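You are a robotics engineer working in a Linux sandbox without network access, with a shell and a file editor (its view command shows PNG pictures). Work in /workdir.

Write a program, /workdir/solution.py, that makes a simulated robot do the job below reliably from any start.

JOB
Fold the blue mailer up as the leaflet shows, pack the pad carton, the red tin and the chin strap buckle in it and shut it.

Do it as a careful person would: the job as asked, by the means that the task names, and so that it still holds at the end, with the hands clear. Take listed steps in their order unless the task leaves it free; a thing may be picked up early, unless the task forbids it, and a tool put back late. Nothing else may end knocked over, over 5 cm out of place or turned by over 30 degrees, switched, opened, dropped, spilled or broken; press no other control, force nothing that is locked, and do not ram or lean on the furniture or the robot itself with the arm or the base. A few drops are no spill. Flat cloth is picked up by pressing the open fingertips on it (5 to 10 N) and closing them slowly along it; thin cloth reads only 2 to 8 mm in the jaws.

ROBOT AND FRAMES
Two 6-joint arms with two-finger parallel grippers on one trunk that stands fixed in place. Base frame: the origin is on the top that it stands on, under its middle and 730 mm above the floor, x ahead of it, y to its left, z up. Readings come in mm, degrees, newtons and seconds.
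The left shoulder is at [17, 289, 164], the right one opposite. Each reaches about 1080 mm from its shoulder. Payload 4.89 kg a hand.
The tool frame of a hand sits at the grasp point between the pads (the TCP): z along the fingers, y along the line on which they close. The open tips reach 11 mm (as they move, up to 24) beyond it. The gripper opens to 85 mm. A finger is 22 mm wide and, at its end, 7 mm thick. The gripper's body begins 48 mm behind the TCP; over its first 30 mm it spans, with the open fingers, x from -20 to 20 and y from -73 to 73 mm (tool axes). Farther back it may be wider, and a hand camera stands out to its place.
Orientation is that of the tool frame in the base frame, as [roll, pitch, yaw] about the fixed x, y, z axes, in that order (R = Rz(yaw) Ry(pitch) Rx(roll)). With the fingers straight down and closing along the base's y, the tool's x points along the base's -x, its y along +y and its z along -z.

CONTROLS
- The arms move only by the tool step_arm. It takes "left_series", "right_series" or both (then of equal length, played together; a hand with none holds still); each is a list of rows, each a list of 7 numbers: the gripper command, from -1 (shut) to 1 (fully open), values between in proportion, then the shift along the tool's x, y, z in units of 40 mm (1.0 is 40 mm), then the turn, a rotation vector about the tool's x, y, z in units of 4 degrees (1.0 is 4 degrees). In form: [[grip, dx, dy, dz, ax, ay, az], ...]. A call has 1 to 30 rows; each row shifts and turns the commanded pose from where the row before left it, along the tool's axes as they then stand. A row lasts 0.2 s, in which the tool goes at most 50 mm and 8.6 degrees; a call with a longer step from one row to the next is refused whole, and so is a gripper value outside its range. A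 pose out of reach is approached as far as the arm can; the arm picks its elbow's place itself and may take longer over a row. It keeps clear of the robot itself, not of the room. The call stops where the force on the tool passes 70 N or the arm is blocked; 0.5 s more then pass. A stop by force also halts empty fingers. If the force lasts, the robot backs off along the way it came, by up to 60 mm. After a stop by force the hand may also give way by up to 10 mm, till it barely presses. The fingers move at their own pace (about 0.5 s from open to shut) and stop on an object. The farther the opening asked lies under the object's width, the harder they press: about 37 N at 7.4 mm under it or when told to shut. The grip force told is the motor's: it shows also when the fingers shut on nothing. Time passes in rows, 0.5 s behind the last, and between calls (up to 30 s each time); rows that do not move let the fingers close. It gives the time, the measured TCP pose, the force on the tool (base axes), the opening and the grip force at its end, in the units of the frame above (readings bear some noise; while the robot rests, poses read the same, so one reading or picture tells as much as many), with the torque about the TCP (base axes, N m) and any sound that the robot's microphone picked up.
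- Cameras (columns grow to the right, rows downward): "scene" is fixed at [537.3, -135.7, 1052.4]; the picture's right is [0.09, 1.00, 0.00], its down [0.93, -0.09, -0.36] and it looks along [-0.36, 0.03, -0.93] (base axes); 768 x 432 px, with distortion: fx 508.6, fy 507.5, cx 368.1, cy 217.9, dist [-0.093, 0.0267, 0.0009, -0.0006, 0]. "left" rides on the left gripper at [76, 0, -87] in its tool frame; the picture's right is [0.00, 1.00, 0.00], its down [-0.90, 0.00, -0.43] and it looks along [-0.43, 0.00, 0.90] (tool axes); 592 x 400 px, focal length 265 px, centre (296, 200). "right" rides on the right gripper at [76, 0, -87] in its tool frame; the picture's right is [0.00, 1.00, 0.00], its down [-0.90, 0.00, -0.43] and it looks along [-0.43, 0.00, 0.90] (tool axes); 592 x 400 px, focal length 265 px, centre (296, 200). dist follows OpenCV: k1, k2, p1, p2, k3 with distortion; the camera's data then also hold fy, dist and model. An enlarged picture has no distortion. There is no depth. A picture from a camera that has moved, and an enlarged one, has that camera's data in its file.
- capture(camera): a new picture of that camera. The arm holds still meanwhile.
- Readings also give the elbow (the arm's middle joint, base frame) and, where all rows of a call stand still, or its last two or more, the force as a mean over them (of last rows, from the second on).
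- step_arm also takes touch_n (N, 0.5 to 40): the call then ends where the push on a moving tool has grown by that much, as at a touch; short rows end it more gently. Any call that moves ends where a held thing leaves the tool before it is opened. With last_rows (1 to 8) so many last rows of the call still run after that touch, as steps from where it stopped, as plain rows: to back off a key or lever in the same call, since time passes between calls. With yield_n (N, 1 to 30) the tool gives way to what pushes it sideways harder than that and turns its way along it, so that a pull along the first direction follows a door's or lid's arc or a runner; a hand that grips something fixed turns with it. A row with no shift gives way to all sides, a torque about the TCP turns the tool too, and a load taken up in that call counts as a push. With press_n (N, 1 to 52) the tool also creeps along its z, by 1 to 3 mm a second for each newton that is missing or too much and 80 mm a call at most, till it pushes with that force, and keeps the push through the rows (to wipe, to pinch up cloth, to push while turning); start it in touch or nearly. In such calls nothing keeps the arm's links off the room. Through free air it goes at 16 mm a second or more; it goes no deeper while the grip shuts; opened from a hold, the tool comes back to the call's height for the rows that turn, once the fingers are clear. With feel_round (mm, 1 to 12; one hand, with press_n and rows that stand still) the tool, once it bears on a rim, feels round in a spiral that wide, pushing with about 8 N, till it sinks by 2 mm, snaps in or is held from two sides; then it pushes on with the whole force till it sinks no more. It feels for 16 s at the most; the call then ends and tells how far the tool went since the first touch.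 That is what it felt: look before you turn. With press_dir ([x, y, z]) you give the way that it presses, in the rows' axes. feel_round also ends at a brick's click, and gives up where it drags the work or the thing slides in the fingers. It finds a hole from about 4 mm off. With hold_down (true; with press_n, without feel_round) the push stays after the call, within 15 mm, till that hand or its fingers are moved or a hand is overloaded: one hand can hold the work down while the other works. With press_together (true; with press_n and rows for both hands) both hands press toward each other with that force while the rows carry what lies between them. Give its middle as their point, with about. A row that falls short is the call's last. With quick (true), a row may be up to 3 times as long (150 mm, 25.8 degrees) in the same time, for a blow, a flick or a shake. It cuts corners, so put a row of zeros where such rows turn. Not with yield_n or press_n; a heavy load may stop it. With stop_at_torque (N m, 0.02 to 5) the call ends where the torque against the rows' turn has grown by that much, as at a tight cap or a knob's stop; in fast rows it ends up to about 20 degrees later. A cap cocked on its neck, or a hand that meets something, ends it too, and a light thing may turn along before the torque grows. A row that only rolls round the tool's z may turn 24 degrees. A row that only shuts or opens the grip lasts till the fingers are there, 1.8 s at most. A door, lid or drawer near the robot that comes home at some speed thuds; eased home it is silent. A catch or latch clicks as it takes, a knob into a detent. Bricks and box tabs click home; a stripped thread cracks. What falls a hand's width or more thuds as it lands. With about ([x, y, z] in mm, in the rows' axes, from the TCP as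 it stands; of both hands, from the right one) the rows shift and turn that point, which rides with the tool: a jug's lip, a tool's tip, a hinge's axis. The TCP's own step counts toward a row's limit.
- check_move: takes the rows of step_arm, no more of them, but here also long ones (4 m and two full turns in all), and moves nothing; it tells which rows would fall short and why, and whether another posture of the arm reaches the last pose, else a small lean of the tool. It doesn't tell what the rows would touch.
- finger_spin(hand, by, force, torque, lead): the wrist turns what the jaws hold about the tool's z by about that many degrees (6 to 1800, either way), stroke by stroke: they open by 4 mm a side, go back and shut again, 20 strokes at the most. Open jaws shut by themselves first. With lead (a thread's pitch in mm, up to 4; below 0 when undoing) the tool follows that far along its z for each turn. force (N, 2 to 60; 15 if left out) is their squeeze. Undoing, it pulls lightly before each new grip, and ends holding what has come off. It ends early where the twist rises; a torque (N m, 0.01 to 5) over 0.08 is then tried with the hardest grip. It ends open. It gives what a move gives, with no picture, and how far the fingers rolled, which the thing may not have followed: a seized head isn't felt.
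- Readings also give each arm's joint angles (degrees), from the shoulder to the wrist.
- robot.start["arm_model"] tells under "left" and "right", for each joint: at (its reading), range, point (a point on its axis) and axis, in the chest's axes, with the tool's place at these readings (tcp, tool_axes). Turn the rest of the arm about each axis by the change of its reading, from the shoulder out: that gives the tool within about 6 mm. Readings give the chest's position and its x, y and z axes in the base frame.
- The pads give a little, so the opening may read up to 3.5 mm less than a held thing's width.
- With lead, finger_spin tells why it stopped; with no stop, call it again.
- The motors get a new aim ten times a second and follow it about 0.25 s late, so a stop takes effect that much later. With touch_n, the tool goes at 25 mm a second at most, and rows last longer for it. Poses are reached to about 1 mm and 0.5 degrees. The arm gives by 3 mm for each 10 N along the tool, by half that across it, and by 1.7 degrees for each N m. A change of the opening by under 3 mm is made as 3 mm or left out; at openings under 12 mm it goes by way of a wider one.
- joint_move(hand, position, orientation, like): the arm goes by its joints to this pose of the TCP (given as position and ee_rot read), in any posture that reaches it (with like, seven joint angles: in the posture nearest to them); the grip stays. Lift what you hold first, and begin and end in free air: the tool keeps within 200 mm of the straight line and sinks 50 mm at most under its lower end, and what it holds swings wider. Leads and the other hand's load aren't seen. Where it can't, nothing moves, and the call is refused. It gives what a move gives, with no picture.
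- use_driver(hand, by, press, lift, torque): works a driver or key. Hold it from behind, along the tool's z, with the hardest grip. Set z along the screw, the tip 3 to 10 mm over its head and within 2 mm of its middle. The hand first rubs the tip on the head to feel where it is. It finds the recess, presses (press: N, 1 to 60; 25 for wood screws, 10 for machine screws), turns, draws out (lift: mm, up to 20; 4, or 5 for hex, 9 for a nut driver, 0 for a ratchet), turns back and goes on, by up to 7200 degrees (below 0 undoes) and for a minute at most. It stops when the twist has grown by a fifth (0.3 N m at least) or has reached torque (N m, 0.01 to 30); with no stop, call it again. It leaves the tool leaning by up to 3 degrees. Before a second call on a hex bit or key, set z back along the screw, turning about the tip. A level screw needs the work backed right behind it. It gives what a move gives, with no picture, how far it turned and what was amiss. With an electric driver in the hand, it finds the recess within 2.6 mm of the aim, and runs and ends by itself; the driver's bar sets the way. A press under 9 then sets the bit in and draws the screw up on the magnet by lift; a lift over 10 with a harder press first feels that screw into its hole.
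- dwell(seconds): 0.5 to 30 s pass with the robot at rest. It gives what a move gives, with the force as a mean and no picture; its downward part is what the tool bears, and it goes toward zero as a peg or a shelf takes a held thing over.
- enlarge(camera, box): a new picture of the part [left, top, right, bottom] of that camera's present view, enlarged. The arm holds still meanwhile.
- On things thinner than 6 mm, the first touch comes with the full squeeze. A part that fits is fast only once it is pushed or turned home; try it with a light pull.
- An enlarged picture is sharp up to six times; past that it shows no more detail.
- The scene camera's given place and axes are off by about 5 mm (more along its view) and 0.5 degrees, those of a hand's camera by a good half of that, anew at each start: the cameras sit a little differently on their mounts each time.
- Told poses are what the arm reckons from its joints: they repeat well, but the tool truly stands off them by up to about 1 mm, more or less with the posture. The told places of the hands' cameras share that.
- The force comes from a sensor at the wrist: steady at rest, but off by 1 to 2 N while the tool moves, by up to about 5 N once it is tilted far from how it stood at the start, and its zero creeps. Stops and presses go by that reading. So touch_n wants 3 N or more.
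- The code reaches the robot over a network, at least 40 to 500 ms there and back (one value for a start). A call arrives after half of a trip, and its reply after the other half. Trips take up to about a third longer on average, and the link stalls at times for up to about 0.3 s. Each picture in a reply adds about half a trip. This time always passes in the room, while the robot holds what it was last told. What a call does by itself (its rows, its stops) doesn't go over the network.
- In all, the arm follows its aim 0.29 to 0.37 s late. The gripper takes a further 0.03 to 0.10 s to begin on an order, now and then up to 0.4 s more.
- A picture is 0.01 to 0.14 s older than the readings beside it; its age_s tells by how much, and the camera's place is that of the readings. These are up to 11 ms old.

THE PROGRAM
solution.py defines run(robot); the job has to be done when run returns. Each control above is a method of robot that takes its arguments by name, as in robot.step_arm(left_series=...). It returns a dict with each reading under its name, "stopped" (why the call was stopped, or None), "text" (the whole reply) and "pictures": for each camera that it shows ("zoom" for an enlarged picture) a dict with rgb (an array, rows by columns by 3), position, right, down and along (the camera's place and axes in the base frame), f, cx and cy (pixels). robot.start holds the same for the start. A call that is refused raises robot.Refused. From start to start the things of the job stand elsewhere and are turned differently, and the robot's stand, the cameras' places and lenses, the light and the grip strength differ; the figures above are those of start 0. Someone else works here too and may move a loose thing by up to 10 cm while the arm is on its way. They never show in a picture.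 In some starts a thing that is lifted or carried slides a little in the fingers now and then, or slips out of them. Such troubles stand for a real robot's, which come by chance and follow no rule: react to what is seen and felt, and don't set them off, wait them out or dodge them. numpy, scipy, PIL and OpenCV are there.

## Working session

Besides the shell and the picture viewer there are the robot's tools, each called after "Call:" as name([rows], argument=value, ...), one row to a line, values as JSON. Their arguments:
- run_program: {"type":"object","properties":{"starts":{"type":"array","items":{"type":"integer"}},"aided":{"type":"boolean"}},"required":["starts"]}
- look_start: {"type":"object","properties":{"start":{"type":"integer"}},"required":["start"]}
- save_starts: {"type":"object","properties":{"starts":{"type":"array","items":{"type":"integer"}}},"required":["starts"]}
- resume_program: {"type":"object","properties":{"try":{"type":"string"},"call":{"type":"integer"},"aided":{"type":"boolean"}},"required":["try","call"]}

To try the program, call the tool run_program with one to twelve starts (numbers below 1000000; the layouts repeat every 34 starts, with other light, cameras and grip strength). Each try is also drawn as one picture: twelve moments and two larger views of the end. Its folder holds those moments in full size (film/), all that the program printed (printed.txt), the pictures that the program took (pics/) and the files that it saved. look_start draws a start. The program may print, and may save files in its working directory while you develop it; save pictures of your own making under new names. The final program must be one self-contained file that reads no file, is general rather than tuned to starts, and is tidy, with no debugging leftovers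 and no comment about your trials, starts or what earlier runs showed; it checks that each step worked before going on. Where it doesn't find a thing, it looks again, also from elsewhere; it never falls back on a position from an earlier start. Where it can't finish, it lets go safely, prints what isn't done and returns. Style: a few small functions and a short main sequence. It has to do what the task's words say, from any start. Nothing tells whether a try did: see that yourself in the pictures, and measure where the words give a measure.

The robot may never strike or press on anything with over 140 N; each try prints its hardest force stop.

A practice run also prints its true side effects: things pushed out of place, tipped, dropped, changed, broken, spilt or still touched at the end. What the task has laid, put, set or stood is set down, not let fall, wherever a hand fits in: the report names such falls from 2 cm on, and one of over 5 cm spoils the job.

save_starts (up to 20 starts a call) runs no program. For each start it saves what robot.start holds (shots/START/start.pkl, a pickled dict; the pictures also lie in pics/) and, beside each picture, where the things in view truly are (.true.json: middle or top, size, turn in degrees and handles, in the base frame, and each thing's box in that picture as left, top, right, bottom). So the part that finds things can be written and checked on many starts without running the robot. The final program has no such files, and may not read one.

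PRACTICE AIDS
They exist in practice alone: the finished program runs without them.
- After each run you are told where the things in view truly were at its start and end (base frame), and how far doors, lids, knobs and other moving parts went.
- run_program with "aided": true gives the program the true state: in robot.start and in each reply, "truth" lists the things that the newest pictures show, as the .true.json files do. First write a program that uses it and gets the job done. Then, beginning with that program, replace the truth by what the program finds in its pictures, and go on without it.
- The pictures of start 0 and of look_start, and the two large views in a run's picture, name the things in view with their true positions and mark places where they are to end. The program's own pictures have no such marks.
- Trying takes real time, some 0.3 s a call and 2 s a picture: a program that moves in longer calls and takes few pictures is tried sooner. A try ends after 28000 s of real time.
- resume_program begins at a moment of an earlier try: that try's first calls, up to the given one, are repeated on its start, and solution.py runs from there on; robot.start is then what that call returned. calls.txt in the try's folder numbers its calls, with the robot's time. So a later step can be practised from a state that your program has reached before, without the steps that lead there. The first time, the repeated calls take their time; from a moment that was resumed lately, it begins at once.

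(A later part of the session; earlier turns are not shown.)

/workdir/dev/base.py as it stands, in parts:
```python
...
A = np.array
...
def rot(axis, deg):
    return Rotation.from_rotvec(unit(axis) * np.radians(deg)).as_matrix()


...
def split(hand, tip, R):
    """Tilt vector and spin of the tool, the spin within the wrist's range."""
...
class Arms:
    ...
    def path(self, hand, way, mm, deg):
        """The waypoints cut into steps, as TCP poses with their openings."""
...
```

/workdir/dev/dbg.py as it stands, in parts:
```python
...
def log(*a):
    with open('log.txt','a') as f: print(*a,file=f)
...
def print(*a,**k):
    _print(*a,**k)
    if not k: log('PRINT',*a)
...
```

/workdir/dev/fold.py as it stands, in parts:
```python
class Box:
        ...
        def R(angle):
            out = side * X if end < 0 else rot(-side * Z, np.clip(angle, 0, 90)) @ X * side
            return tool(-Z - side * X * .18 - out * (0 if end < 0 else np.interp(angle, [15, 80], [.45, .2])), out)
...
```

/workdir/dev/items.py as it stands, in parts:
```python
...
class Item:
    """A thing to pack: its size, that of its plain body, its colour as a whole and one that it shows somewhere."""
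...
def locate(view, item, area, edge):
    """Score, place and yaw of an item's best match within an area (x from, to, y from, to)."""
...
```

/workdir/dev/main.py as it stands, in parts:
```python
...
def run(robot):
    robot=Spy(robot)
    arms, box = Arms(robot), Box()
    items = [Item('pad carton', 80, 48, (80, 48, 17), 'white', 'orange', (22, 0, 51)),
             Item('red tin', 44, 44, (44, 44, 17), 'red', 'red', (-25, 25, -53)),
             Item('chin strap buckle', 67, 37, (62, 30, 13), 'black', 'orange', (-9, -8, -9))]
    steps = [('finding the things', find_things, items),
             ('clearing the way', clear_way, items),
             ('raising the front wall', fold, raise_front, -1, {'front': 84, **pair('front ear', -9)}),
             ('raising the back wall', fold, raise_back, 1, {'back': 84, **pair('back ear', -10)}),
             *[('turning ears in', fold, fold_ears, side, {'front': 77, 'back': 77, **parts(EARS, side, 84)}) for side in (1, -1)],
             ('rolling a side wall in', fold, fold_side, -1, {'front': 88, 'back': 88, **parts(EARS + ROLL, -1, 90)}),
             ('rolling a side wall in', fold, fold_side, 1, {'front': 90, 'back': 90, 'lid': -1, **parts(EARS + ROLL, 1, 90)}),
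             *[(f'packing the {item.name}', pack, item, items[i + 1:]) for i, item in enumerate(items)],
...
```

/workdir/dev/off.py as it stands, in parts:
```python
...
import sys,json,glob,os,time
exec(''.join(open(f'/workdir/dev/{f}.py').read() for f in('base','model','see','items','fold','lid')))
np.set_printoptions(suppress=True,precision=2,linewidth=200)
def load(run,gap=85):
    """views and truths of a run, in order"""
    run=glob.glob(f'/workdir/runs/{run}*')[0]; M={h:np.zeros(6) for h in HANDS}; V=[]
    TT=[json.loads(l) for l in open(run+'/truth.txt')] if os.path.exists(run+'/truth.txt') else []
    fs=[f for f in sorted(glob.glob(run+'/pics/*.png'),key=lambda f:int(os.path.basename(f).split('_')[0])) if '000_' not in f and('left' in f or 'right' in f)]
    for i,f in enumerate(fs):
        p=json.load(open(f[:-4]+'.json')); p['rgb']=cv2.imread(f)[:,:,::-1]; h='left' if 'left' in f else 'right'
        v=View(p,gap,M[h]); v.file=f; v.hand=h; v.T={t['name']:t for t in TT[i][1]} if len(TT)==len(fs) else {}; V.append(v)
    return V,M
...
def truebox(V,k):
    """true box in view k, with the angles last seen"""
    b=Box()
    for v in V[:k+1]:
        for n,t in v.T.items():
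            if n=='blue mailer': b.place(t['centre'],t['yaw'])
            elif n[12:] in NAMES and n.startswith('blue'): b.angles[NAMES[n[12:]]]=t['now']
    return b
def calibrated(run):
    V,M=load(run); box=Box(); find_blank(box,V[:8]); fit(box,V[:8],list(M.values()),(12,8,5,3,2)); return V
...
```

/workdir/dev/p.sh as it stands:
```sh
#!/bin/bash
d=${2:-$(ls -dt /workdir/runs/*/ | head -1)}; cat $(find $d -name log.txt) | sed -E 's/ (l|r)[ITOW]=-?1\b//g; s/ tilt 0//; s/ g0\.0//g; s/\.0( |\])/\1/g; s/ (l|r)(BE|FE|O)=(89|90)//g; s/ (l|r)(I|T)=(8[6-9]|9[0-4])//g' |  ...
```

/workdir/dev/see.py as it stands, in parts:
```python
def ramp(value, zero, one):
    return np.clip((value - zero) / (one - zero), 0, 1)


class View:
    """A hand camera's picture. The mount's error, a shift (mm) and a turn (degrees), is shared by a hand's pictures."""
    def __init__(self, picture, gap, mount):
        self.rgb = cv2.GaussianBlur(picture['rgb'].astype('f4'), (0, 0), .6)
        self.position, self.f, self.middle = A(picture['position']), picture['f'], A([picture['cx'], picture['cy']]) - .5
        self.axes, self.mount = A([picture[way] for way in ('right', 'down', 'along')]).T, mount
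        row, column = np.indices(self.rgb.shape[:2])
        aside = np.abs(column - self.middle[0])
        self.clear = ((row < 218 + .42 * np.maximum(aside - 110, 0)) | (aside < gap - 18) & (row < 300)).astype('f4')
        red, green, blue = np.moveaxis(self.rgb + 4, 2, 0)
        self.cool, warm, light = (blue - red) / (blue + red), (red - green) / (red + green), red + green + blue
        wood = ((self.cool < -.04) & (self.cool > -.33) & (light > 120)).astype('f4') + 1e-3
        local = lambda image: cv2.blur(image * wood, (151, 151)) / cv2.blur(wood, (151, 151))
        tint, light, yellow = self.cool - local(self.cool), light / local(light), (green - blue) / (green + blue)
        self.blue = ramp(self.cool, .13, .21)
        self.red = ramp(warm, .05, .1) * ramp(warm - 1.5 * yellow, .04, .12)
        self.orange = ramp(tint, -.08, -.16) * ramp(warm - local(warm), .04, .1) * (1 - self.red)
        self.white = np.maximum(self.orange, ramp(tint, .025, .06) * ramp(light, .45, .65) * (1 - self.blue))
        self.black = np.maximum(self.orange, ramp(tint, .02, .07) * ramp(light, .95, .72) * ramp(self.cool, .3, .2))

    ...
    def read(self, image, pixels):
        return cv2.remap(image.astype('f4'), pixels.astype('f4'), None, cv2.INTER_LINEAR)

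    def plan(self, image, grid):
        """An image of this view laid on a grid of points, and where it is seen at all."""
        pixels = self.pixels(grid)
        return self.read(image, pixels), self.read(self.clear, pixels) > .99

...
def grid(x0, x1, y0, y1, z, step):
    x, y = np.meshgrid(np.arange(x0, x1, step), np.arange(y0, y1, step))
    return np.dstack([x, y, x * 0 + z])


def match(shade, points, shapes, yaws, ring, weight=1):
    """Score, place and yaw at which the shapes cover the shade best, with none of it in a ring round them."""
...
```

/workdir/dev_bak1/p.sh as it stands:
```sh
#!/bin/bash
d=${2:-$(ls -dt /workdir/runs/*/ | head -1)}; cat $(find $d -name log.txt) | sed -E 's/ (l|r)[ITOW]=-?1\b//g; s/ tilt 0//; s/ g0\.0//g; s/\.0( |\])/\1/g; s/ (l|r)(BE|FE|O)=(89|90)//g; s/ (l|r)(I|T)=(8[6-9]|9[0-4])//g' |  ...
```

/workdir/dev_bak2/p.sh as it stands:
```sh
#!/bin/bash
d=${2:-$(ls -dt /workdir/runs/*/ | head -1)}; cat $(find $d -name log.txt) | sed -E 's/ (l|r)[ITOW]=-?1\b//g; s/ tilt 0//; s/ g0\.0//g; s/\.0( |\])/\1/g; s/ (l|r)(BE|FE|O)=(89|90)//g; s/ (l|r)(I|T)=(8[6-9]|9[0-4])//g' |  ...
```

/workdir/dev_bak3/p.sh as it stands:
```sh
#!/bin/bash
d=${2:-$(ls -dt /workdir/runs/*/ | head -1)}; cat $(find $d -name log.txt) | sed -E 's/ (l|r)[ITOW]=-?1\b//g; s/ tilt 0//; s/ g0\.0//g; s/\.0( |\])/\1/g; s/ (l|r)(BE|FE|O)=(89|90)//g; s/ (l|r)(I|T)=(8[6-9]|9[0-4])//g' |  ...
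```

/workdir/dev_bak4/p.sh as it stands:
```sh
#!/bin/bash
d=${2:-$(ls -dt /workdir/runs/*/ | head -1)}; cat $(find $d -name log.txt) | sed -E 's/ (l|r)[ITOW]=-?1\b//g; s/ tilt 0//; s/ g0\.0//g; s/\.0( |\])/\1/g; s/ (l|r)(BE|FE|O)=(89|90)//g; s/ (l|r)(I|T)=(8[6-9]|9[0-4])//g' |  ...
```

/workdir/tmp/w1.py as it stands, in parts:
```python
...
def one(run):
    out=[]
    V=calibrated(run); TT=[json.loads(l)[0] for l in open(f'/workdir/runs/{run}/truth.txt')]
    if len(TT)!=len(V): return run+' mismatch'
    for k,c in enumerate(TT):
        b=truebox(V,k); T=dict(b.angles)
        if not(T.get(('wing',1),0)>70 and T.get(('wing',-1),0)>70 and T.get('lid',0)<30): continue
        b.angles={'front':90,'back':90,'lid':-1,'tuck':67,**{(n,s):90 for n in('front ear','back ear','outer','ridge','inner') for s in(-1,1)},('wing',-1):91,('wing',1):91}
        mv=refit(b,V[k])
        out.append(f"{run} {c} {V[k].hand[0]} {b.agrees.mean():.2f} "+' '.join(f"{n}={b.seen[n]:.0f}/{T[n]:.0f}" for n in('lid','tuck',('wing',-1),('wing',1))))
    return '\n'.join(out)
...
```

```bash
cd /workdir; for s in 045_start35 045_start41 046_start71 046_start73; do echo "--- $s"; dev/p.sh 200 runs/$s | sed -n '/== shutting/,$p' | grep -E "shut \(|down t|pressed|STOP|HEARD" | head -14 | sed -E 's/M\[[^]]*\]//' ; done
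```

```text
--- 045_start35
#404 shut (5, 70, 12) t=1018 r[14.7 37.1 173.1] F[-0.1 -0.3 -0.7] g35.2 |  -76 B=90 F=89 lI=95 lT=85 lW=91 lid=4 rW=92 tuck flap=69
#405 shut (15, 72, 14) t=1020 r[15.2 18.4 166.2] F[-0.1 1.2 0.3] g35.6 |  -76 B=91 F=89 lI=95 lT=85 lW=91 lid=12 rW=92 tuck flap=73
#406 shut (30, 80, 18) t=1022 r[14.4 -5.1 149.6] F[0 1.4 0.5] g38.8 |  -76 F=89 lI=95 lT=85 lW=91 lid=26 rW=92 tuck flap=81
#407 shut (42, 92, 22) t=1024 r[14.7 -18.7 130.4] F[0.3 0 2.2] g36.9 |  -76 F=89 lI=95 lT=85 lW=91 lid=39 rW=92 tuck flap=93
  STOP 408 stopped in row 4 (right hand): the held thing left the tool; the commanded pose is now the measured one
#409 shut (52, 106, 26) t=1027 r[14.8 -24.5 112.4] F[-2.3 -2.6 3.8] g34.4 |  -76 F=89 lI=95 lT=85 lW=91 lid=49 rW=92 tuck flap=107
#410 shut (58, 114, 28) t=1029 r[14.9 -26.8 102] F[-0.5 -1.8 3.5] g34 |  -76 F=89 lI=95 lT=85 lW=91 lid=56 rW=92 tuck flap=112
#411 shut (64, 112, 26) t=1031 r[14.9 -31.2 93.6] F[-0.3 -0.2 2] g34.8 |  -76 F=89 lI=95 lT=85 lW=91 lid=61 rW=92 tuck flap=111
  STOP 412 stopped in row 2 (right hand): the held thing left the tool; the commanded pose is now the measured one
#413 shut (69, 107, 23) t=1034 r[14.9 -36.2 86.7] F[-0 -0.1 1.7] g32.8 |  -76 F=89 lI=95 lT=85 lW=91 lid=67 rW=92 tuck flap=108
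#414 shut (73, 101, 20) t=1035 r[15 -39.9 80.5] F[-0.9 0.3 2.7] g32.8 |  -76 F=89 lI=95 lT=85 lW=91 lid=71 rW=92 tuck flap=103
#415 down t=1040 r[14.8 -57 70.7] F[-0.1 0.9 1.6] g50.8 |  -76 F=89 lT=85 lW=91 lid=85 rW=89 tuck flap=94
#418 pressed t=1046 r[14.6 -41.9 65.3] F[-0 -0.2 2] |  -76 F=89 lT=85 lW=91 lid=89 rW=89 tuck flap=90
#419 pressed t=1049 r[14.9 -41.6 61.3] F[1.7 -2.1 12.1] |  -76 F=89 lT=85 lW=91 lid=92 rW=89 tuck flap=88
--- 045_start41
#383 shut (5, 70, 12) t=864 r[14.3 37 172.4] F[-2.8 1.9 -1.5] g36.3 |  -76 B=90 F=89 lW=90 lid=4 rW=91 tuck flap=69
#384 shut (15, 72, 14) t=865 r[14.9 19.1 165.5] F[-3.4 2.3 0.7] g36.3 |  -76 B=91 F=89 lW=90 lid=11 rW=91 tuck flap=75
#385 shut (30, 80, 18) t=867 r[14.6 -4.3 148.2] F[-1.5 3.2 1] g36.8 |  -76 F=89 lW=90 lid=26 rW=91 tuck flap=84
#386 shut (42, 92, 22) t=868 r[14.8 -17.8 128.9] F[-0.5 1 2.6] g36.3 |  -76 F=89 lW=90 lid=39 rW=91 tuck flap=95
#387 shut (52, 106, 26) t=870 r[14.6 -24.3 112.1] F[1.7 -1.2 2.5] g36.3 |  -76 F=89 lW=90 lid=50 rW=91 tuck flap=105
#388 shut (58, 114, 28) t=871 r[14.4 -26.6 102.2] F[1.4 -2.7 4.2] g31.9 |  -76 F=89 lW=90 lid=56 rW=91 tuck flap=114
  STOP 389 stopped in row 2 (right hand): the held thing left the tool; the commanded pose is now the measured one
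#390 shut (64, 112, 26) t=874 r[14.5 -30.9 93.3] F[1.9 -0.9 1.7] g32.3 |  -76 F=89 lW=90 lid=62 rW=91 tuck flap=112
#391 shut (69, 107, 23) t=875 r[15 -35.9 86.4] F[1.4 -1.4 1.8] g32.3 |  -76 F=89 lW=90 lid=67 rW=91 tuck flap=107
#392 shut (73, 101, 20) t=876 r[14.9 -39.8 79.9] F[2.2 -0.1 1.1] g31.9 |  -76 F=89 lW=90 lid=72 rW=91 tuck flap=103
#393 down t=880 r[15.1 -57.1 69.8] F[-0.4 1.1 1.6] g50 |  -76 F=89 lW=89 lid=86 tuck flap=94
#396 pressed t=886 r[15.3 -42.1 64.8] F[0.2 1.3 1.9] |  -76 F=89 lW=89 lid=89 rW=89 tuck flap=90
#397 pressed t=889 r[15.3 -41.8 61.3] F[1.2 -0.6 11.8] |  -76 F=89 lW=89 lid=92 tuck flap=88
--- 046_start71
#429 shut (5, 70, 12) t=1020 r[14.9 36.8 172.2] F[-1.6 -0 1.1] g35.5 |  -76 B=90 F=89 lW=80 lid=4 rW=92 tuck flap=70
#430 shut (15, 72, 14) t=1021 r[14.3 18.7 165.8] F[0 1 1.8] g35.5 |  -76 B=91 F=89 lW=80 lid=11 rW=92 tuck flap=76
#431 shut (30, 80, 18) t=1024 r[15.7 -2.2 150.2] F[4.8 7.1 6.6] g39.3 |  -78 F=89 lT=95 lW=80 lid=22 rW=92 tuck flap=90
#432 shut (42, 92, 22) t=1026 r[16 -11.6 140.5] F[8.6 14.1 24.8] g41.1 |  -83 F=89 lI=85 lT=96 lW=79 lid=22 rW=92 tuck flap=110
  STOP 433 stopped in row 4 (right hand): the held thing left the tool; the commanded pose is now the measured one
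#434 shut (52, 106, 26) t=1029 r[14.2 -24.5 113] F[-1.4 -2.2 5] g34 |  -83 F=89 lT=95 lW=88 lid=43 rW=92 tuck flap=131
#435 shut (58, 114, 28) t=1030 r[14.5 -26.5 103.7] F[-0.7 -1.8 4.4] g34 |  -83 F=89 lT=95 lW=88 lid=49 rW=92 tuck flap=135
#436 shut (64, 112, 26) t=1031 r[14 -31.1 94.5] F[-1.8 -0.3 2.6] g34 |  -83 F=89 lT=95 lW=88 lid=56 rW=92 tuck flap=134
#437 shut (69, 107, 23) t=1032 r[14.3 -35.3 86.4] F[-1.5 2.6 1.3] g34.3 |  -83 F=89 lT=95 lW=88 lid=62 rW=92 tuck flap=133
#438 shut (73, 101, 20) t=1034 r[14.8 -39.7 80.7] F[-0.2 2.5 1.1] g34.3 |  -83 F=89 lT=95 lW=88 lid=67 rW=92 tuck flap=129
#439 down t=1038 r[14.9 -57.1 70] F[-0.3 -0.8 2.2] g50 |  -83 F=89 lT=95 lW=88 lid=85 rW=89 tuck flap=94
#442 pressed t=1044 r[14.8 -42.6 68.8] F[0.2 0 1.7] |  -83 F=89 lT=95 lW=88 lid=87 rW=89 tuck flap=93
#443 pressed t=1047 r[15.1 -42.3 61.9] F[1.7 -2.2 11.8] |  -83 F=89 lT=95 lW=88 lid=92 rW=89 tuck flap=88
--- 046_start73
#414 shut (5, 70, 12) t=970 r[15.3 37.3 173] F[1.1 0.8 0.9] g36 |  -76 B=89 F=89 lW=80 lid=3 rW=91 tuck flap=70
#415 shut (15, 72, 14) t=971 r[15.5 19.1 166.3] F[1.4 1.9 1.4] g36.4 |  -76 B=91 F=89 lW=80 lid=11 rW=91 tuck flap=74
#416 shut (30, 80, 18) t=973 r[16.1 -1.6 151.8] F[3.9 8.1 8.9] g37.6 |  -77 F=89 lW=80 lid=22 rW=91 tuck flap=88
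#417 shut (42, 92, 22) t=975 r[15.6 -12.7 138.5] F[4.7 13.9 20.3] g39.3 |  -85 F=89 lI=85 lT=95 lW=79 lid=22 rW=91 tuck flap=118
#418 shut (52, 106, 26) t=976 r[15.9 -18.4 122.5] F[4.9 15.4 22.8] g37.6 |  -93 B=91 lI=85 lT=95 lW=78 lid=22 rW=91 tuck flap=144
#419 shut (58, 114, 28) t=978 r[15.7 -21.2 113.5] F[5.7 12.9 28.5] g36 |  -98 B=91 lI=84 lT=96 lW=77 lid=22 rW=91 tuck flap=155
#420 shut (64, 112, 26) t=980 r[15.8 -23.4 112.2] F[10.4 22.9 46.2] g37.6 |  -102 B=91 lI=84 lT=96 lW=76 lid=23 rW=91 tuck flap=162
  STOP 421 stopped in row 2 (right hand): the force on the tool passed its limit at 74 N (the readings are from after the stop); the commanded pose is 
  STOP 426 stopped in row 3 (right hand): the held thing left the tool; the commanded pose is now the measured one
  HEARD 426 thud, thud
```

```bash
cd /workdir; cat > tmp/w2.py <<'E'
import sys,re; sys.path[:0]=['/workdir/dev']
from off import *
import pickle
out=[]
for run in sorted(os.listdir('/workdir/runs')):
    if run[:3] not in('041','043','044','045','046'): continue
    if not os.path.exists(f'/workdir/runs/{run}/truth.txt'): continue
    TT=[json.loads(l) for l in open(f'/workdir/runs/{run}/truth.txt')]
    L=open(f'/workdir/runs/{run}/log.txt').read().split('\n')
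    calls=[int(L[i-1].split()[0][1:]) for i,l in enumerate(L) if l.startswith('  find') and 'LOOK' in L[i-1] and any('packing' in x for x in L[:i])]
    names=[l.split()[1] for i,l in enumerate(L) if l.startswith('  find') and 'LOOK' in L[i-1] and any('packing' in x for x in L[:i])]
    if not calls: continue
    V=calibrated(run)
    if len(V)!=len(TT): print(run,'mismatch'); continue
    for c,n in zip(calls,names):
        k=[t[0] for t in TT].index(c); b=truebox(V,k); v=V[k]
        out.append((run,c,n,v.file,v.hand,v.mount.copy(),b.c,b.yaw,b.angles,v.T))
        P=np.dstack(np.meshgrid(np.arange(-70,70,2.),np.arange(-20,45,2.))+[np.full((33,70),3.)]) if 0 else None
        g=grid(-70,70,-35,45,3,2)@b.R.T+b.c; cool,_=v.plan(v.cool,g); light,_=v.plan(v.rgb.sum(2),g)
        s=f"{run} {c} {n} floor cool {np.percentile(cool,[25,50,75,90])} light {np.median(light):.0f}"
        t=v.T.get('chin strap buckle')
        if t and np.linalg.norm(A(t['centre'][:2])-b.c[:2])<60:
            g=grid(-25,25,-10,10,12,2)@rot(Z,t['yaw']).T+[*t['centre'][:2],0]; cool,_=v.plan(v.cool,g); light,_=v.plan(v.rgb.sum(2),g)
            s+=f" buckle {np.percentile(cool,[25,50,75,90])} light {np.median(light):.0f}"
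        print(s,flush=True)
pickle.dump(out,open('/workdir/tmp/inbox.pkl','wb'))
E
python3 tmp/w2.py
```

```text
045_start35 236 pad floor cool [-0.01  0.29  0.31  0.32] light 290
045_start35 272 red floor cool [-0.06  0.25  0.27  0.29] light 235
045_start35 301 chin floor cool [-0.08 -0.02  0.24  0.27] light 208 buckle [-0.04 -0.03 -0.03 -0.  ] light 207
045_start35 304 chin floor cool [-0.02  0.01  0.27  0.3 ] light 286 buckle [-0.01 -0.01 -0.    0.06] light 314
045_start41 265 pad floor cool [-0.01  0.3   0.32  0.33] light 254
045_start41 285 red floor cool [-0.02  0.29  0.32  0.33] light 211
045_start41 300 chin floor cool [-0.05  0.04  0.28  0.31] light 190 buckle [0.01 0.01 0.02 0.04] light 193
045_start53 253 pad floor cool [0.06 0.36 0.38 0.38] light 370
045_start53 275 red floor cool [-0.01  0.28  0.31  0.32] light 236
045_start53 304 chin floor cool [-0.01  0.01  0.27  0.3 ] light 213 buckle [-0.    0.    0.01  0.05] light 211
046_start46 247 pad floor cool [0.03 0.32 0.34 0.35] light 292
046_start46 268 red floor cool [-0.06  0.29  0.32  0.33] light 210
046_start46 299 chin floor cool [-0.11  0.03  0.29  0.31] light 176 buckle [0.01 0.02 0.02 0.06] light 176
046_start68 313 pad floor cool [0.03 0.3  0.32 0.33] light 279
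046_start68 335 red floor cool [0.01 0.3  0.32 0.34] light 257
046_start68 353 chin floor cool [0.   0.28 0.31 0.33] light 267
046_start68 385 chin floor cool [0.   0.28 0.31 0.32] light 290
046_start68 416 chin floor cool [0.   0.29 0.32 0.33] light 250
046_start68 443 chin floor cool [0.   0.28 0.31 0.32] light 276
046_start68 463 chin floor cool [0.   0.28 0.31 0.33] light 262
046_start68 483 chin floor cool [0.   0.28 0.31 0.33] light 255
046_start68 503 chin floor cool [0.   0.28 0.31 0.33] light 253
046_start70 281 pad floor cool [-0.03  0.26  0.28  0.29] light 295
046_start70 302 red floor cool [-0.11  0.26  0.29  0.3 ] light 245
046_start70 332 chin floor cool [-0.12 -0.01  0.26  0.28] light 223 buckle [-0.02 -0.02 -0.01  0.05] light 219
046_start70 335 chin floor cool [-0.05 -0.02  0.24  0.27] light 344 buckle [-0.04 -0.04 -0.03 -0.01] light 380
046_start70 361 chin floor cool [-0.05 -0.02  0.24  0.27] light 314 buckle [-0.04 -0.04 -0.03 -0.  ] light 353
046_start71 292 pad floor cool [0.03 0.32 0.34 0.35] light 242
046_start71 312 red floor cool [0.01 0.3  0.33 0.34] light 273
046_start71 343 chin floor cool [0.01 0.04 0.3  0.33] light 230 buckle [0.03 0.03 0.04 0.08] light 224
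046_start73 277 pad floor cool [-0.02  0.28  0.3   0.31] light 287
046_start73 299 red floor cool [-0.08  0.28  0.31  0.32] light 213
046_start73 328 chin floor cool [-0.1   0.    0.27  0.3 ] light 192 buckle [-0.    0.    0.01  0.03] light 191
046_start74 262 pad floor cool [0.05 0.34 0.36 0.37] light 249
046_start74 296 red floor cool [-0.01  0.28  0.31  0.32] light 226
046_start74 325 chin floor cool [-0.01  0.02  0.27  0.3 ] light 214 buckle [0.01 0.01 0.02 0.04] light 214
046_start76 305 pad floor cool [0.   0.26 0.28 0.29] light 252
046_start76 341 red floor cool [-0.05  0.24  0.27  0.28] light 247
046_start76 371 chin floor cool [-0.05 -0.02  0.23  0.26] light 222 buckle [-0.04 -0.04 -0.03 -0.01] light 228
046_start76 374 chin floor cool [-0.05 -0.    0.24  0.27] light 218 buckle [-0.05 -0.04 -0.04 -0.01] light 255
```

```bash
cd /workdir; cat tmp/v3.py; for s in 70 76; do dev/p.sh 200 runs/046_start$s | sed -n '/== packing the chin/,$p' | grep -vE "HEARD" | head -24; done
```

```text
import sys; sys.path[:0]=['/workdir/dev']
from off import *
I=[Item('pad carton',80,48,(80,48,17),'white','orange'),Item('red tin',44,44,(44,44,17),'red','red'),Item('chin strap buckle',67,37,(62,30,13),'black','orange')]
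for r in sys.argv[1:]:
    V,M=load(r); box=Box(); find_blank(box,V[:8]); fit(box,V[:8],list(M.values()),(12,8,5,3,2)); e=find_edge(V[:8]); print(r,'edge',e); t0=time.time()
    for it in I:
        s=''
        for k,v in enumerate(V[:16]):
            sc,p,y=locate(v,it,(-30,e,-530,530),e)
            T=v.T.get(it.name) or ([w.T[it.name] for w in V[:k+1] if it.name in w.T] or [w.T[it.name] for w in V if it.name in w.T][:1])[-1]
            d=np.hypot(*(p-T['centre'][:2])); dy=0 if it.round else wrap(2*(y-T['yaw']))/2
            if k==8: s+=' ||'
            if sc>.3: s+=f' {k}:{sc:.2f}'+(f'({d:.0f},{dy:.0f})' if d<25 else f'!!{p}')
        print(' ',it.name[-6:],s)
    print('  ',round((time.time()-t0)/len(V),2))
== packing the chin strap buckle
hold chin strap buckle [ 91.  263.    0.  257.5  25. ] 37 [223.  140.    0.  257.5  25. ]
  find chin strap buckle 0.69 [ 89 264] 79.0
#309 gripped 41.1 t=734 l[-381.1 -117.7 10] F[1.6 -0.4 -0.8] g37.1 | M[319 -60 2] -72
  MOVED 310 chin strap buckle [89.0, 265.0, 12] 79 -> [223.0, 141.0, 35] 78 1
  MOVED 311 chin strap buckle [223.0, 141.0, 35] 78 -> [223.0, 140.0, 24] 78 1
  MOVED 312 chin strap buckle [223.0, 140.0, 24] 78 -> [223.0, 140.0, 8] 78 1
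   set [222.7 139.9   6.5] 37.1
  find chin strap buckle 0.69 [222. 137.] 76.0
   in box at [-218.8  -30.3] 147.9362690549301
hold chin strap buckle [222. 137.   0.  76.  15.] 37 None
  find chin strap buckle 0.71 [224. 140.] 79.0
#323 gripped 40.7 t=761 l[-220.2 -27.5 7.6] F[0.6 -0.1 0] g36.8 | M[319 -60 2] -72 B=89 F=89 lid=-1
  MOVED 324 chin strap buckle [224.0, 141.0, 13] 79 -> [285.0, -63.0, 107] -162 0
  MOVED 325 chin strap buckle [285.0, -63.0, 107] -162 -> [306.0, -56.0, 40] -162 0
  MOVED 326 chin strap buckle [306.0, -56.0, 40] -162 -> [306.0, -56.0, 28] -162 0
  MOVED 327 chin strap buckle [306.0, -56.0, 28] -162 -> [306.0, -56.0, 12] -162 0
   set [307.7 -56.4   7.5] 36.8
#332 LOOK l t=779 mv 0.6 0.85/128 err [-0.1 -1.4] -0.1 | M[319 -60 2] -72 B=89 lid=-1
  find chin strap buckle 0.36 [308.9 -56.4] 14.5
#335 LOOK r t=784 mv 3.3 0.78/118 err [-0.3 0.8] 0.5 | M[319 -60 2] -72 B=89 lid=-1
  find chin strap buckle 0.4 [ 287 -140] 107.5
   in box at [ 66.5 -55.7] 178.9977833197247
hold chin strap buckle [ 287.  -140.     0.   197.5   25. ] 67 [ 283.  -300.     0.   107.5   25. ]
== packing the chin strap buckle
hold chin strap buckle [168.  241.    0.  194.5 -35. ] 37 [245.  140.    0.  224.5 -35. ]
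  find chin strap buckle 0.7 [167. 241.] 14.5
#348 gripped 30.9 t=832 l[-339.8 -51.1 10.5] F[-1.1 -0.3 -2.9] g36.7 | M[322 -65 2] -72
  MOVED 349 chin strap buckle [168.0, 241.0, 11] -165 -> [246.0, 141.0, 33] -135 3
  MOVED 350 chin strap buckle [246.0, 141.0, 33] -135 -> [246.0, 141.0, 21] -135 3
  MOVED 351 chin strap buckle [246.0, 141.0, 21] -135 -> [246.0, 141.0, 9] -135 3
   set [245.8 140.1  10.4] 36.7
  find chin strap buckle 0.66 [247. 142.] 44.5
   in box at [-220.5   -6.7] 116.18499724941029
hold chin strap buckle [247.  142.    0.   44.5  15. ] 37 None
  find chin strap buckle 0.71 [246. 141.] 44.5
#362 gripped 30.8 t=861 l[-219.8 -7.8 7.9] F[0 -1.5 -1.8] g36.7 | M[322 -65 2] -72 B=89 F=89 lid=-1
  MOVED 363 chin strap buckle [246.0, 142.0, 12] -135 -> [262.0, 48.0, 125] 18 0
  MOVED 364 chin strap buckle [262.0, 48.0, 125] 18 -> [312.0, -59.0, 38] 18 0
  MOVED 365 chin strap buckle [312.0, -59.0, 38] 18 -> [311.0, -59.0, 27] 18 0
  MOVED 366 chin strap buckle [311.0, -59.0, 27] 18 -> [312.0, -59.0, 11] 18 0
   set [312.7 -59.2   7.6] 36.7
#371 LOOK l t=880 mv 0.9 0.85/150 err [0.9 0] 0.6 | M[322 -65 2] -72 B=89 lid=-1
  find chin strap buckle 0.28 [299.9 -76. ] 116.5
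#374 LOOK r t=886 mv 2.1 0.81/151 err [0.1 -1.2] 0.3 | M[322 -65 2] -72 B=89 lid=-1
  find chin strap buckle 0.46 [367  75] 109.0
   in box at [-120.    86.9] -179.2816778019665
hold chin strap buckle [367.  75.   0. 289. -35.] 37 [265. 140.   0. 229. -35.]
```

```bash
cd /workdir; cat > tmp/w3.py <<'E'
import sys,re; sys.path[:0]=['/workdir/dev']
from off import *
import pickle
I={'pad':Item('pad carton',80,48,(80,48,17),'white','orange'),'red':Item('red tin',44,44,(44,44,17),'red','red'),'chin':Item('chin strap buckle',67,37,(62,30,13),'black','orange')}
for run,c,n,f,hand,mount,cc,yaw,angles,T in pickle.load(open('/workdir/tmp/inbox.pkl','rb')):
    if n!='chin' : continue
    p=json.load(open(f[:-4]+'.json')); p['rgb']=cv2.imread(f)[:,:,::-1]; v=View(p,85,mount); it=I[n]; s=f'{run} {c} {hand[0]}'
    old=v.black; edge=350 if cc[0]<300 else 400
    for sh in (old,old*(1-v.blue),old*ramp(v.cool,.25,.15)):
        v.black=sh
        sc,p,y=locate(v,it,(-30,edge,-530,530),edge); t=T.get(it.name)
        s+=f' | {sc:.2f} '+(f"d{np.hypot(*(p-t['centre'][:2])):.0f}" if t else 'none')
    print(s,flush=True)
E
python3 tmp/w3.py
```

```text
045_start35 301 l | 0.16 d200 | 0.68 d1 | 0.60 d2
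045_start35 304 r | 0.25 d87 | 0.26 d27 | 0.26 d78
045_start41 300 l | 0.55 d1 | 0.68 d0 | 0.68 d0
045_start53 304 l | 0.50 d2 | 0.67 d2 | 0.67 d2
046_start46 299 l | 0.54 d1 | 0.65 d1 | 0.65 d1
046_start68 353 r | 0.27 d538 | 0.17 d545 | 0.19 d545
046_start68 385 r | 0.26 d539 | 0.18 d545 | 0.13 d551
046_start68 416 r | 0.25 d535 | 0.19 d545 | 0.20 d546
046_start68 443 r | 0.27 d538 | 0.18 d545 | 0.20 d546
046_start68 463 r | 0.24 d535 | 0.16 d546 | 0.17 d546
046_start68 483 r | 0.25 d535 | 0.18 d545 | 0.15 d538
046_start68 503 r | 0.25 d538 | 0.19 d545 | 0.20 d545
046_start70 332 l | 0.36 d3 | 0.66 d2 | 0.62 d2
046_start70 335 r | 0.23 d18 | 0.40 d1 | 0.34 d1
046_start70 361 r | 0.33 d16 | 0.60 d0 | 0.53 d1
046_start71 343 l | 0.59 d1 | 0.67 d1 | 0.67 d1
046_start73 328 l | 0.44 d2 | 0.65 d1 | 0.63 d1
046_start74 325 l | 0.43 d3 | 0.66 d1 | 0.64 d1
046_start76 371 l | 0.28 d21 | 0.64 d0 | 0.53 d0
046_start76 374 r | 0.33 d93 | 0.55 d0 | 0.47 d0
```

```bash
cd /workdir; python3 - <<'E'
import re
p='dev/see.py'; s=open(p).read()
s=s.replace("ramp(light, .95, .72) * ramp(self.cool, .3, .2))","ramp(light, .95, .72) * (1 - self.blue))")
open(p,'w').write(s)
E
(python3 tmp/v3.py 046_start46 046_start68 046_start70 046_start71 | grep -vE "carton|d tin" > tmp/o1.txt &  python3 tmp/v3.py 046_start72 046_start73 046_start74 046_start76 045_start35 | grep -vE "carton|d tin" > tmp/o2.txt; wait; cat tmp/o1.txt tmp/o2.txt); dev/p.sh 220 runs/046_start68 | sed -n '/== packing the chin/,$p' | head -60
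```

```text
046_start46 edge 350
  buckle  0:0.66(3,2) 3:0.63(5,2) || 8:0.35!![ 135 -245] 9:0.33!![ 257 -375] 10:0.67(2,-0) 11:0.68(1,2)
   0.08
046_start68 edge 354
  buckle  0:0.64(1,-3) 3:0.66(2,0) 7:0.58(2,-6) || 9:0.59(1,4) 11:0.66(4,-8)
   0.04
046_start70 edge 398
  buckle  0:0.66(3,-2) 3:0.57(1,-2) 7:0.33(5,36) || 11:0.69(0,4) 12:0.69(0,4) 13:0.69(0,4) 15:0.68(0,4)
   0.06
046_start71 edge 352
  buckle  0:0.63(2,0) 3:0.62(2,0) 7:0.58(4,-4) || 8:0.71(2,4)
   0.08
046_start72 edge 398
  buckle  0:0.63(2,-2) 3:0.60(3,2) 7:0.58(2,-2) || 9:0.70(1,-2) 10:0.72(1,-0) 11:0.71(1,-2) 13:0.71(0,-2) 14:0.71(1,-2) 15:0.71(1,-0)
   0.14
046_start73 edge 352
  buckle  0:0.60(4,1) 1:0.63(3,1) 3:0.64(1,2) 7:0.49(2,31) || 12:0.32(1,-5) 13:0.36(1,-0) 14:0.43(1,1) 15:0.68(1,2)
   0.08
046_start74 edge 350
  buckle  0:0.68(4,2) 3:0.62(4,-2) || 8:0.31!![  69 -260] 11:0.34(3,2) 12:0.66(1,2)
   0.08
046_start76 edge 400
  buckle  0:0.65(2,3) 3:0.65(2,-2) 5:0.33!![ 303 -286] 7:0.53(1,4) || 8:0.36!![ 310 -280] 9:0.35!![ 284 -291] 10:0.68(2,0) 11:0.68(2,-0)
   0.07
045_start35 edge 352
  buckle  0:0.54(0,0) 3:0.63(1,0) 7:0.57(1,-8) || 14:0.59(3,4) 15:0.60(3,4)
   0.07
== packing the chin strap buckle
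hold chin strap buckle [162. 297.   0. 331.  25.] 37 [199. 160.   0. 301.  25.]
  find chin strap buckle 0.71 [164 294] 151.0
  MOVED 340 chin strap buckle [161.0, 295.0, 8] -29 -> [150.0, 355.0, 8] -22 0
  MOVED 341 chin strap buckle [150.0, 355.0, 8] -22 -> [142.0, 392.0, 8] -22 0
#342 gripped 0.1 t=793 l[-374.6 -12.6 9] F[-0.2 0.4 -1.6] g21.1 | M[282 -63 2] -74 lI=95 lT=84
   in box at [-375.3  -12.9] -135.2848473731874
hold chin strap buckle [164. 294.   0. 331.  25.] 37 [199. 160.   0. 301.  25.]
  find chin strap buckle -0 [-116   14] -20.0
#353 LOOK r t=825 mv 1.9 0.92/117 err [-1.2 -0.8] 0 | M[282 -63 2] -74 B=89
  find chin strap buckle 0.42 [139 394] 154.0
   in box at [-479.2  -10. ] -132.01579474225719
hold chin strap buckle [139. 394.   0. 154. -45.] 37 [199. 140.   0. 184. -45.]
  find chin strap buckle 0.49 [144 393] 152.5
  NOTE 378 left hand out of reach, approached as far as the arm can: row 3 (row 3: the arm would meet the robot's body; short by 5 mm and 0 degrees)
PRINT Interrupted: a pose is out of reach
  NOTE 379 left hand out of reach, approached as far as the arm can: row 1 (row 1: the arm would meet the robot's body; short by 4 mm and 0 degrees)
PRINT Drawing the left hand back: a pose is out of reach
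  NOTE 381 left hand out of reach, approached as far as the arm can: row 5 (row 5: the arm would meet the robot's body; short by 22 mm and 6 degrees)
PRINT Drawing the left hand back: a pose is out of reach
#385 LOOK r t=890 mv 0.4 0.93/118 err [-0.9 -0.7] 0 | M[282 -63 2] -74 B=89
  find chin strap buckle 0.42 [139 393] 157.0
   in box at [-478.2  -10.4] -129.0458753762374
hold chin strap buckle [139. 393.   0. 157. -45.] 37 [199. 140.   0. 187. -45.]
  find chin strap buckle 0.49 [144 393] 152.5
  NOTE 410 left hand out of reach, approached as far as the arm can: row 2 (row 2: the arm would meet the robot's body; short by 5 mm and 0 degrees)
PRINT Interrupted: a pose is out of reach
  NOTE 411 left hand out of reach, approached as far as the arm can: row 1 (row 1: the arm would meet the robot's body; short by 4 mm and 0 degrees)
PRINT Drawing the left hand back: a pose is out of reach
#416 LOOK r t=953 mv 0.3 0.93/116 err [-1.2 -0.7] 0 | M[282 -63 2] -74 B=89
  find chin strap buckle 0.43 [139 393] 160.0
   in box at [-478.1  -10.1] -126.04300712799181
hold chin strap buckle [139. 393.   0. 160. -45.] 37 [139. 140.   0. 160. -45.]
  STOP 438 stopped in row 17 (left hand): the arm was blocked (forearm on something outside); the commanded pose is now the measured one
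PRINT Interrupted: stopped in row 17 (left hand): the arm was blocked (forearm on something outside); the commanded pose is now the measured one
#443 LOOK r t=1012 mv 0.2 0.92/119 err [-1.3 -0.7] 0 | M[282 -63 2] -74 B=89
  find chin strap buckle 0.43 [138 402] 134.5
   in box at [-487.    -8.4] -151.5473138988824
PRINT Interrupted: the chin strap buckle is out of reach
#463 LOOK r t=1061 mv 0.4 0.91/116 err [-1.3 -0.9] -0 | M[282 -63 2] -74 B=89
  find chin strap buckle 0.42 [137 402] 136.0
   in box at [-487.5   -9.8] -149.98972496132455
PRINT Interrupted: the chin strap buckle is out of reach
#483 LOOK r t=1111 mv 0 0.89/116 err [-1.2 -1] -0 | M[282 -63 2] -74 B=89
  find chin strap buckle 0.42 [137 404] 134.5
   in box at [-489.5   -9.3] -151.48963213372116
PRINT Interrupted: the chin strap buckle is out of reach
#503 LOOK r t=1163 mv 0.2 0.89/115 err [-1.2 -0.8] -0 | M[282 -63 2] -74 B=89
  find chin strap buckle 0.41 [137 403] 134.5
   in box at [-488.3   -9.9] -151.4667331721347
PRINT Stopped: the chin strap buckle is not in the box. Not done: packing the chin strap buckle, folding a wing, folding the tuck, folding a wing, shutting the lid
046_start68
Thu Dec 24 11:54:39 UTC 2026
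```

```bash
cd /workdir; grep -h "MOVED" runs/04[3-6]*/log.txt | wc -l; python3 - <<'E'
import glob,re,numpy as np
for r in sorted(glob.glob('/workdir/runs/04[1-6]*')):
    try: L=open(r+'/log.txt').read().split('\n')
    except: continue
    for i,l in enumerate(L):
        m=re.match(r"  MOVED (\d+) (pad carton|red tin|chin strap buckle|blue mailer) \[(.*?)\] (\S+) -> \[(.*?)\] (\S+)",l)
        if m and m[2]!='blue mailer':
            a,b=eval(m[3]),eval(m[5])
            if a[2]<15 and b[2]<15 and not any('blue mailer' in x and 'MOVED' in x for x in L[max(0,i-3):i+1]) and np.hypot(a[0]-b[0],a[1]-b[1])>8 and not any('push from' in x for x in L[i-3:i]): print(r[-11:],l)
E
grep -il "someone\|moved by" runs/04*/*.txt | head; ls runs/046_start68; cat runs/046_start68/result.txt 2>/dev/null | head -30
```

```text
684
043_start53   MOVED 23 red tin [348.0, 203.0, 9.0] 27.0 -> [353.0, 255.0, 9.0] 26.0 0
044_start35   MOVED 225 pad carton [296.0, -295.0, 9.0] -81.0 -> [237.0, -312.0, 9.0] -80.0 0
044_start35   MOVED 262 pad carton [281.0, -79.0, 12.0] 18.0 -> [292.0, -109.0, 12.0] 23.0 0
044_start46   MOVED 238 pad carton [279.0, -85.0, 12.0] 17.0 -> [288.0, -115.0, 12.0] 18.0 0
044_start53   MOVED 252 pad carton [325.0, -83.0, 12.0] -162.0 -> [336.0, -110.0, 12.0] -157.0 0
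044_start53   MOVED 274 red tin [339.0, -35.0, 12.0] 146.0 -> [328.0, -3.0, 12.0] 148.0 0
045_start35   MOVED 347 chin strap buckle [255.0, -49.0, 14.0] -35.0 -> [246.0, -57.0, 13.0] 34.0 2
045_start41   MOVED 23 chin strap buckle [332.0, 166.0, 8.0] 38.0 -> [301.0, 164.0, 8.0] 38.0 0
045_start41   MOVED 25 chin strap buckle [302.0, 163.0, 8.0] 36.0 -> [307.0, 152.0, 12.0] 26.0 0
045_start41   MOVED 326 chin strap buckle [257.0, -47.0, 14.0] -38.0 -> [247.0, -59.0, 13.0] 31.0 2
045_start53   MOVED 330 chin strap buckle [306.0, -44.0, 14.0] 146.0 -> [292.0, -57.0, 14.0] -145.0 2
045_start53   MOVED 374 pad carton [333.0, -106.0, 14.0] -142.0 -> [320.0, -111.0, 14.0] -160.0 3
046_start46   MOVED 326 pad carton [224.0, -102.0, 12.0] -39.0 -> [284.0, -109.0, 12.0] 31.0 0
046_start46   MOVED 326 red tin [313.0, -30.0, 12.0] 2.0 -> [249.0, 0.0, 12.0] 71.0 0
046_start46   MOVED 326 chin strap buckle [259.0, -48.0, 11.0] 142.0 -> [247.0, -57.0, 12.0] -149.0 0
046_start46   MOVED 372 pad carton [283.0, -107.0, 13.0] 31.0 -> [268.0, -114.0, 13.0] 13.0 0
046_start46   MOVED 372 red tin [248.0, 3.0, 13.0] 71.0 -> [268.0, 1.0, 13.0] 53.0 0
046_start68   MOVED 340 chin strap buckle [161.0, 295.0, 8.0] -29.0 -> [150.0, 355.0, 8.0] -22.0 0
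046_start68   MOVED 341 chin strap buckle [150.0, 355.0, 8.0] -22.0 -> [142.0, 392.0, 8.0] -22.0 0
046_start71   MOVED 370 pad carton [233.0, -104.0, 12.0] 147.0 -> [291.0, -103.0, 12.0] -144.0 0
046_start71   MOVED 370 red tin [315.0, -28.0, 12.0] 148.0 -> [249.0, 2.0, 12.0] -142.0 0
046_start71   MOVED 370 chin strap buckle [261.0, -47.0, 12.0] -37.0 -> [248.0, -56.0, 11.0] 33.0 0
046_start71   MOVED 416 pad carton [293.0, -102.0, 12.0] -144.0 -> [279.0, -110.0, 12.0] -161.0 0
046_start71   MOVED 416 red tin [251.0, 3.0, 12.0] -142.0 -> [270.0, 2.0, 13.0] -160.0 0
046_start73   MOVED 355 pad carton [229.0, -100.0, 12.0] -35.0 -> [286.0, -107.0, 12.0] 34.0 0
046_start73   MOVED 355 red tin [315.0, -26.0, 12.0] 148.0 -> [248.0, 1.0, 12.0] -143.0 0
046_start73   MOVED 355 chin strap buckle [262.0, -46.0, 11.0] 141.0 -> [248.0, -56.0, 12.0] -150.0 0
046_start73   MOVED 401 pad carton [287.0, -107.0, 12.0] 34.0 -> [271.0, -114.0, 13.0] 16.0 0
046_start73   MOVED 401 red tin [249.0, 1.0, 13.0] -142.0 -> [268.0, 1.0, 12.0] -160.0 0
046_start74   MOVED 271 red tin [129.0, 282.0, 14.0] 4.0 -> [161.0, 206.0, 9.0] -11.0 0
046_start74   MOVED 352 pad carton [229.0, -104.0, 12.0] 144.0 -> [287.0, -107.0, 13.0] -147.0 0
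046_start74   MOVED 352 red tin [313.0, -31.0, 13.0] 127.0 -> [251.0, -2.0, 12.0] -164.0 0
046_start74   MOVED 352 chin strap buckle [261.0, -48.0, 12.0] 143.0 -> [247.0, -56.0, 12.0] -148.0 0
046_start74   MOVED 398 pad carton [287.0, -106.0, 12.0] -148.0 -> [273.0, -115.0, 12.0] -165.0 0
046_start74   MOVED 398 red tin [251.0, -1.0, 12.0] -164.0 -> [270.0, -4.0, 12.0] 179.0 0
calls.txt
film
film.png
log.txt
pics
printed.txt
solution.py
truth.txt
```

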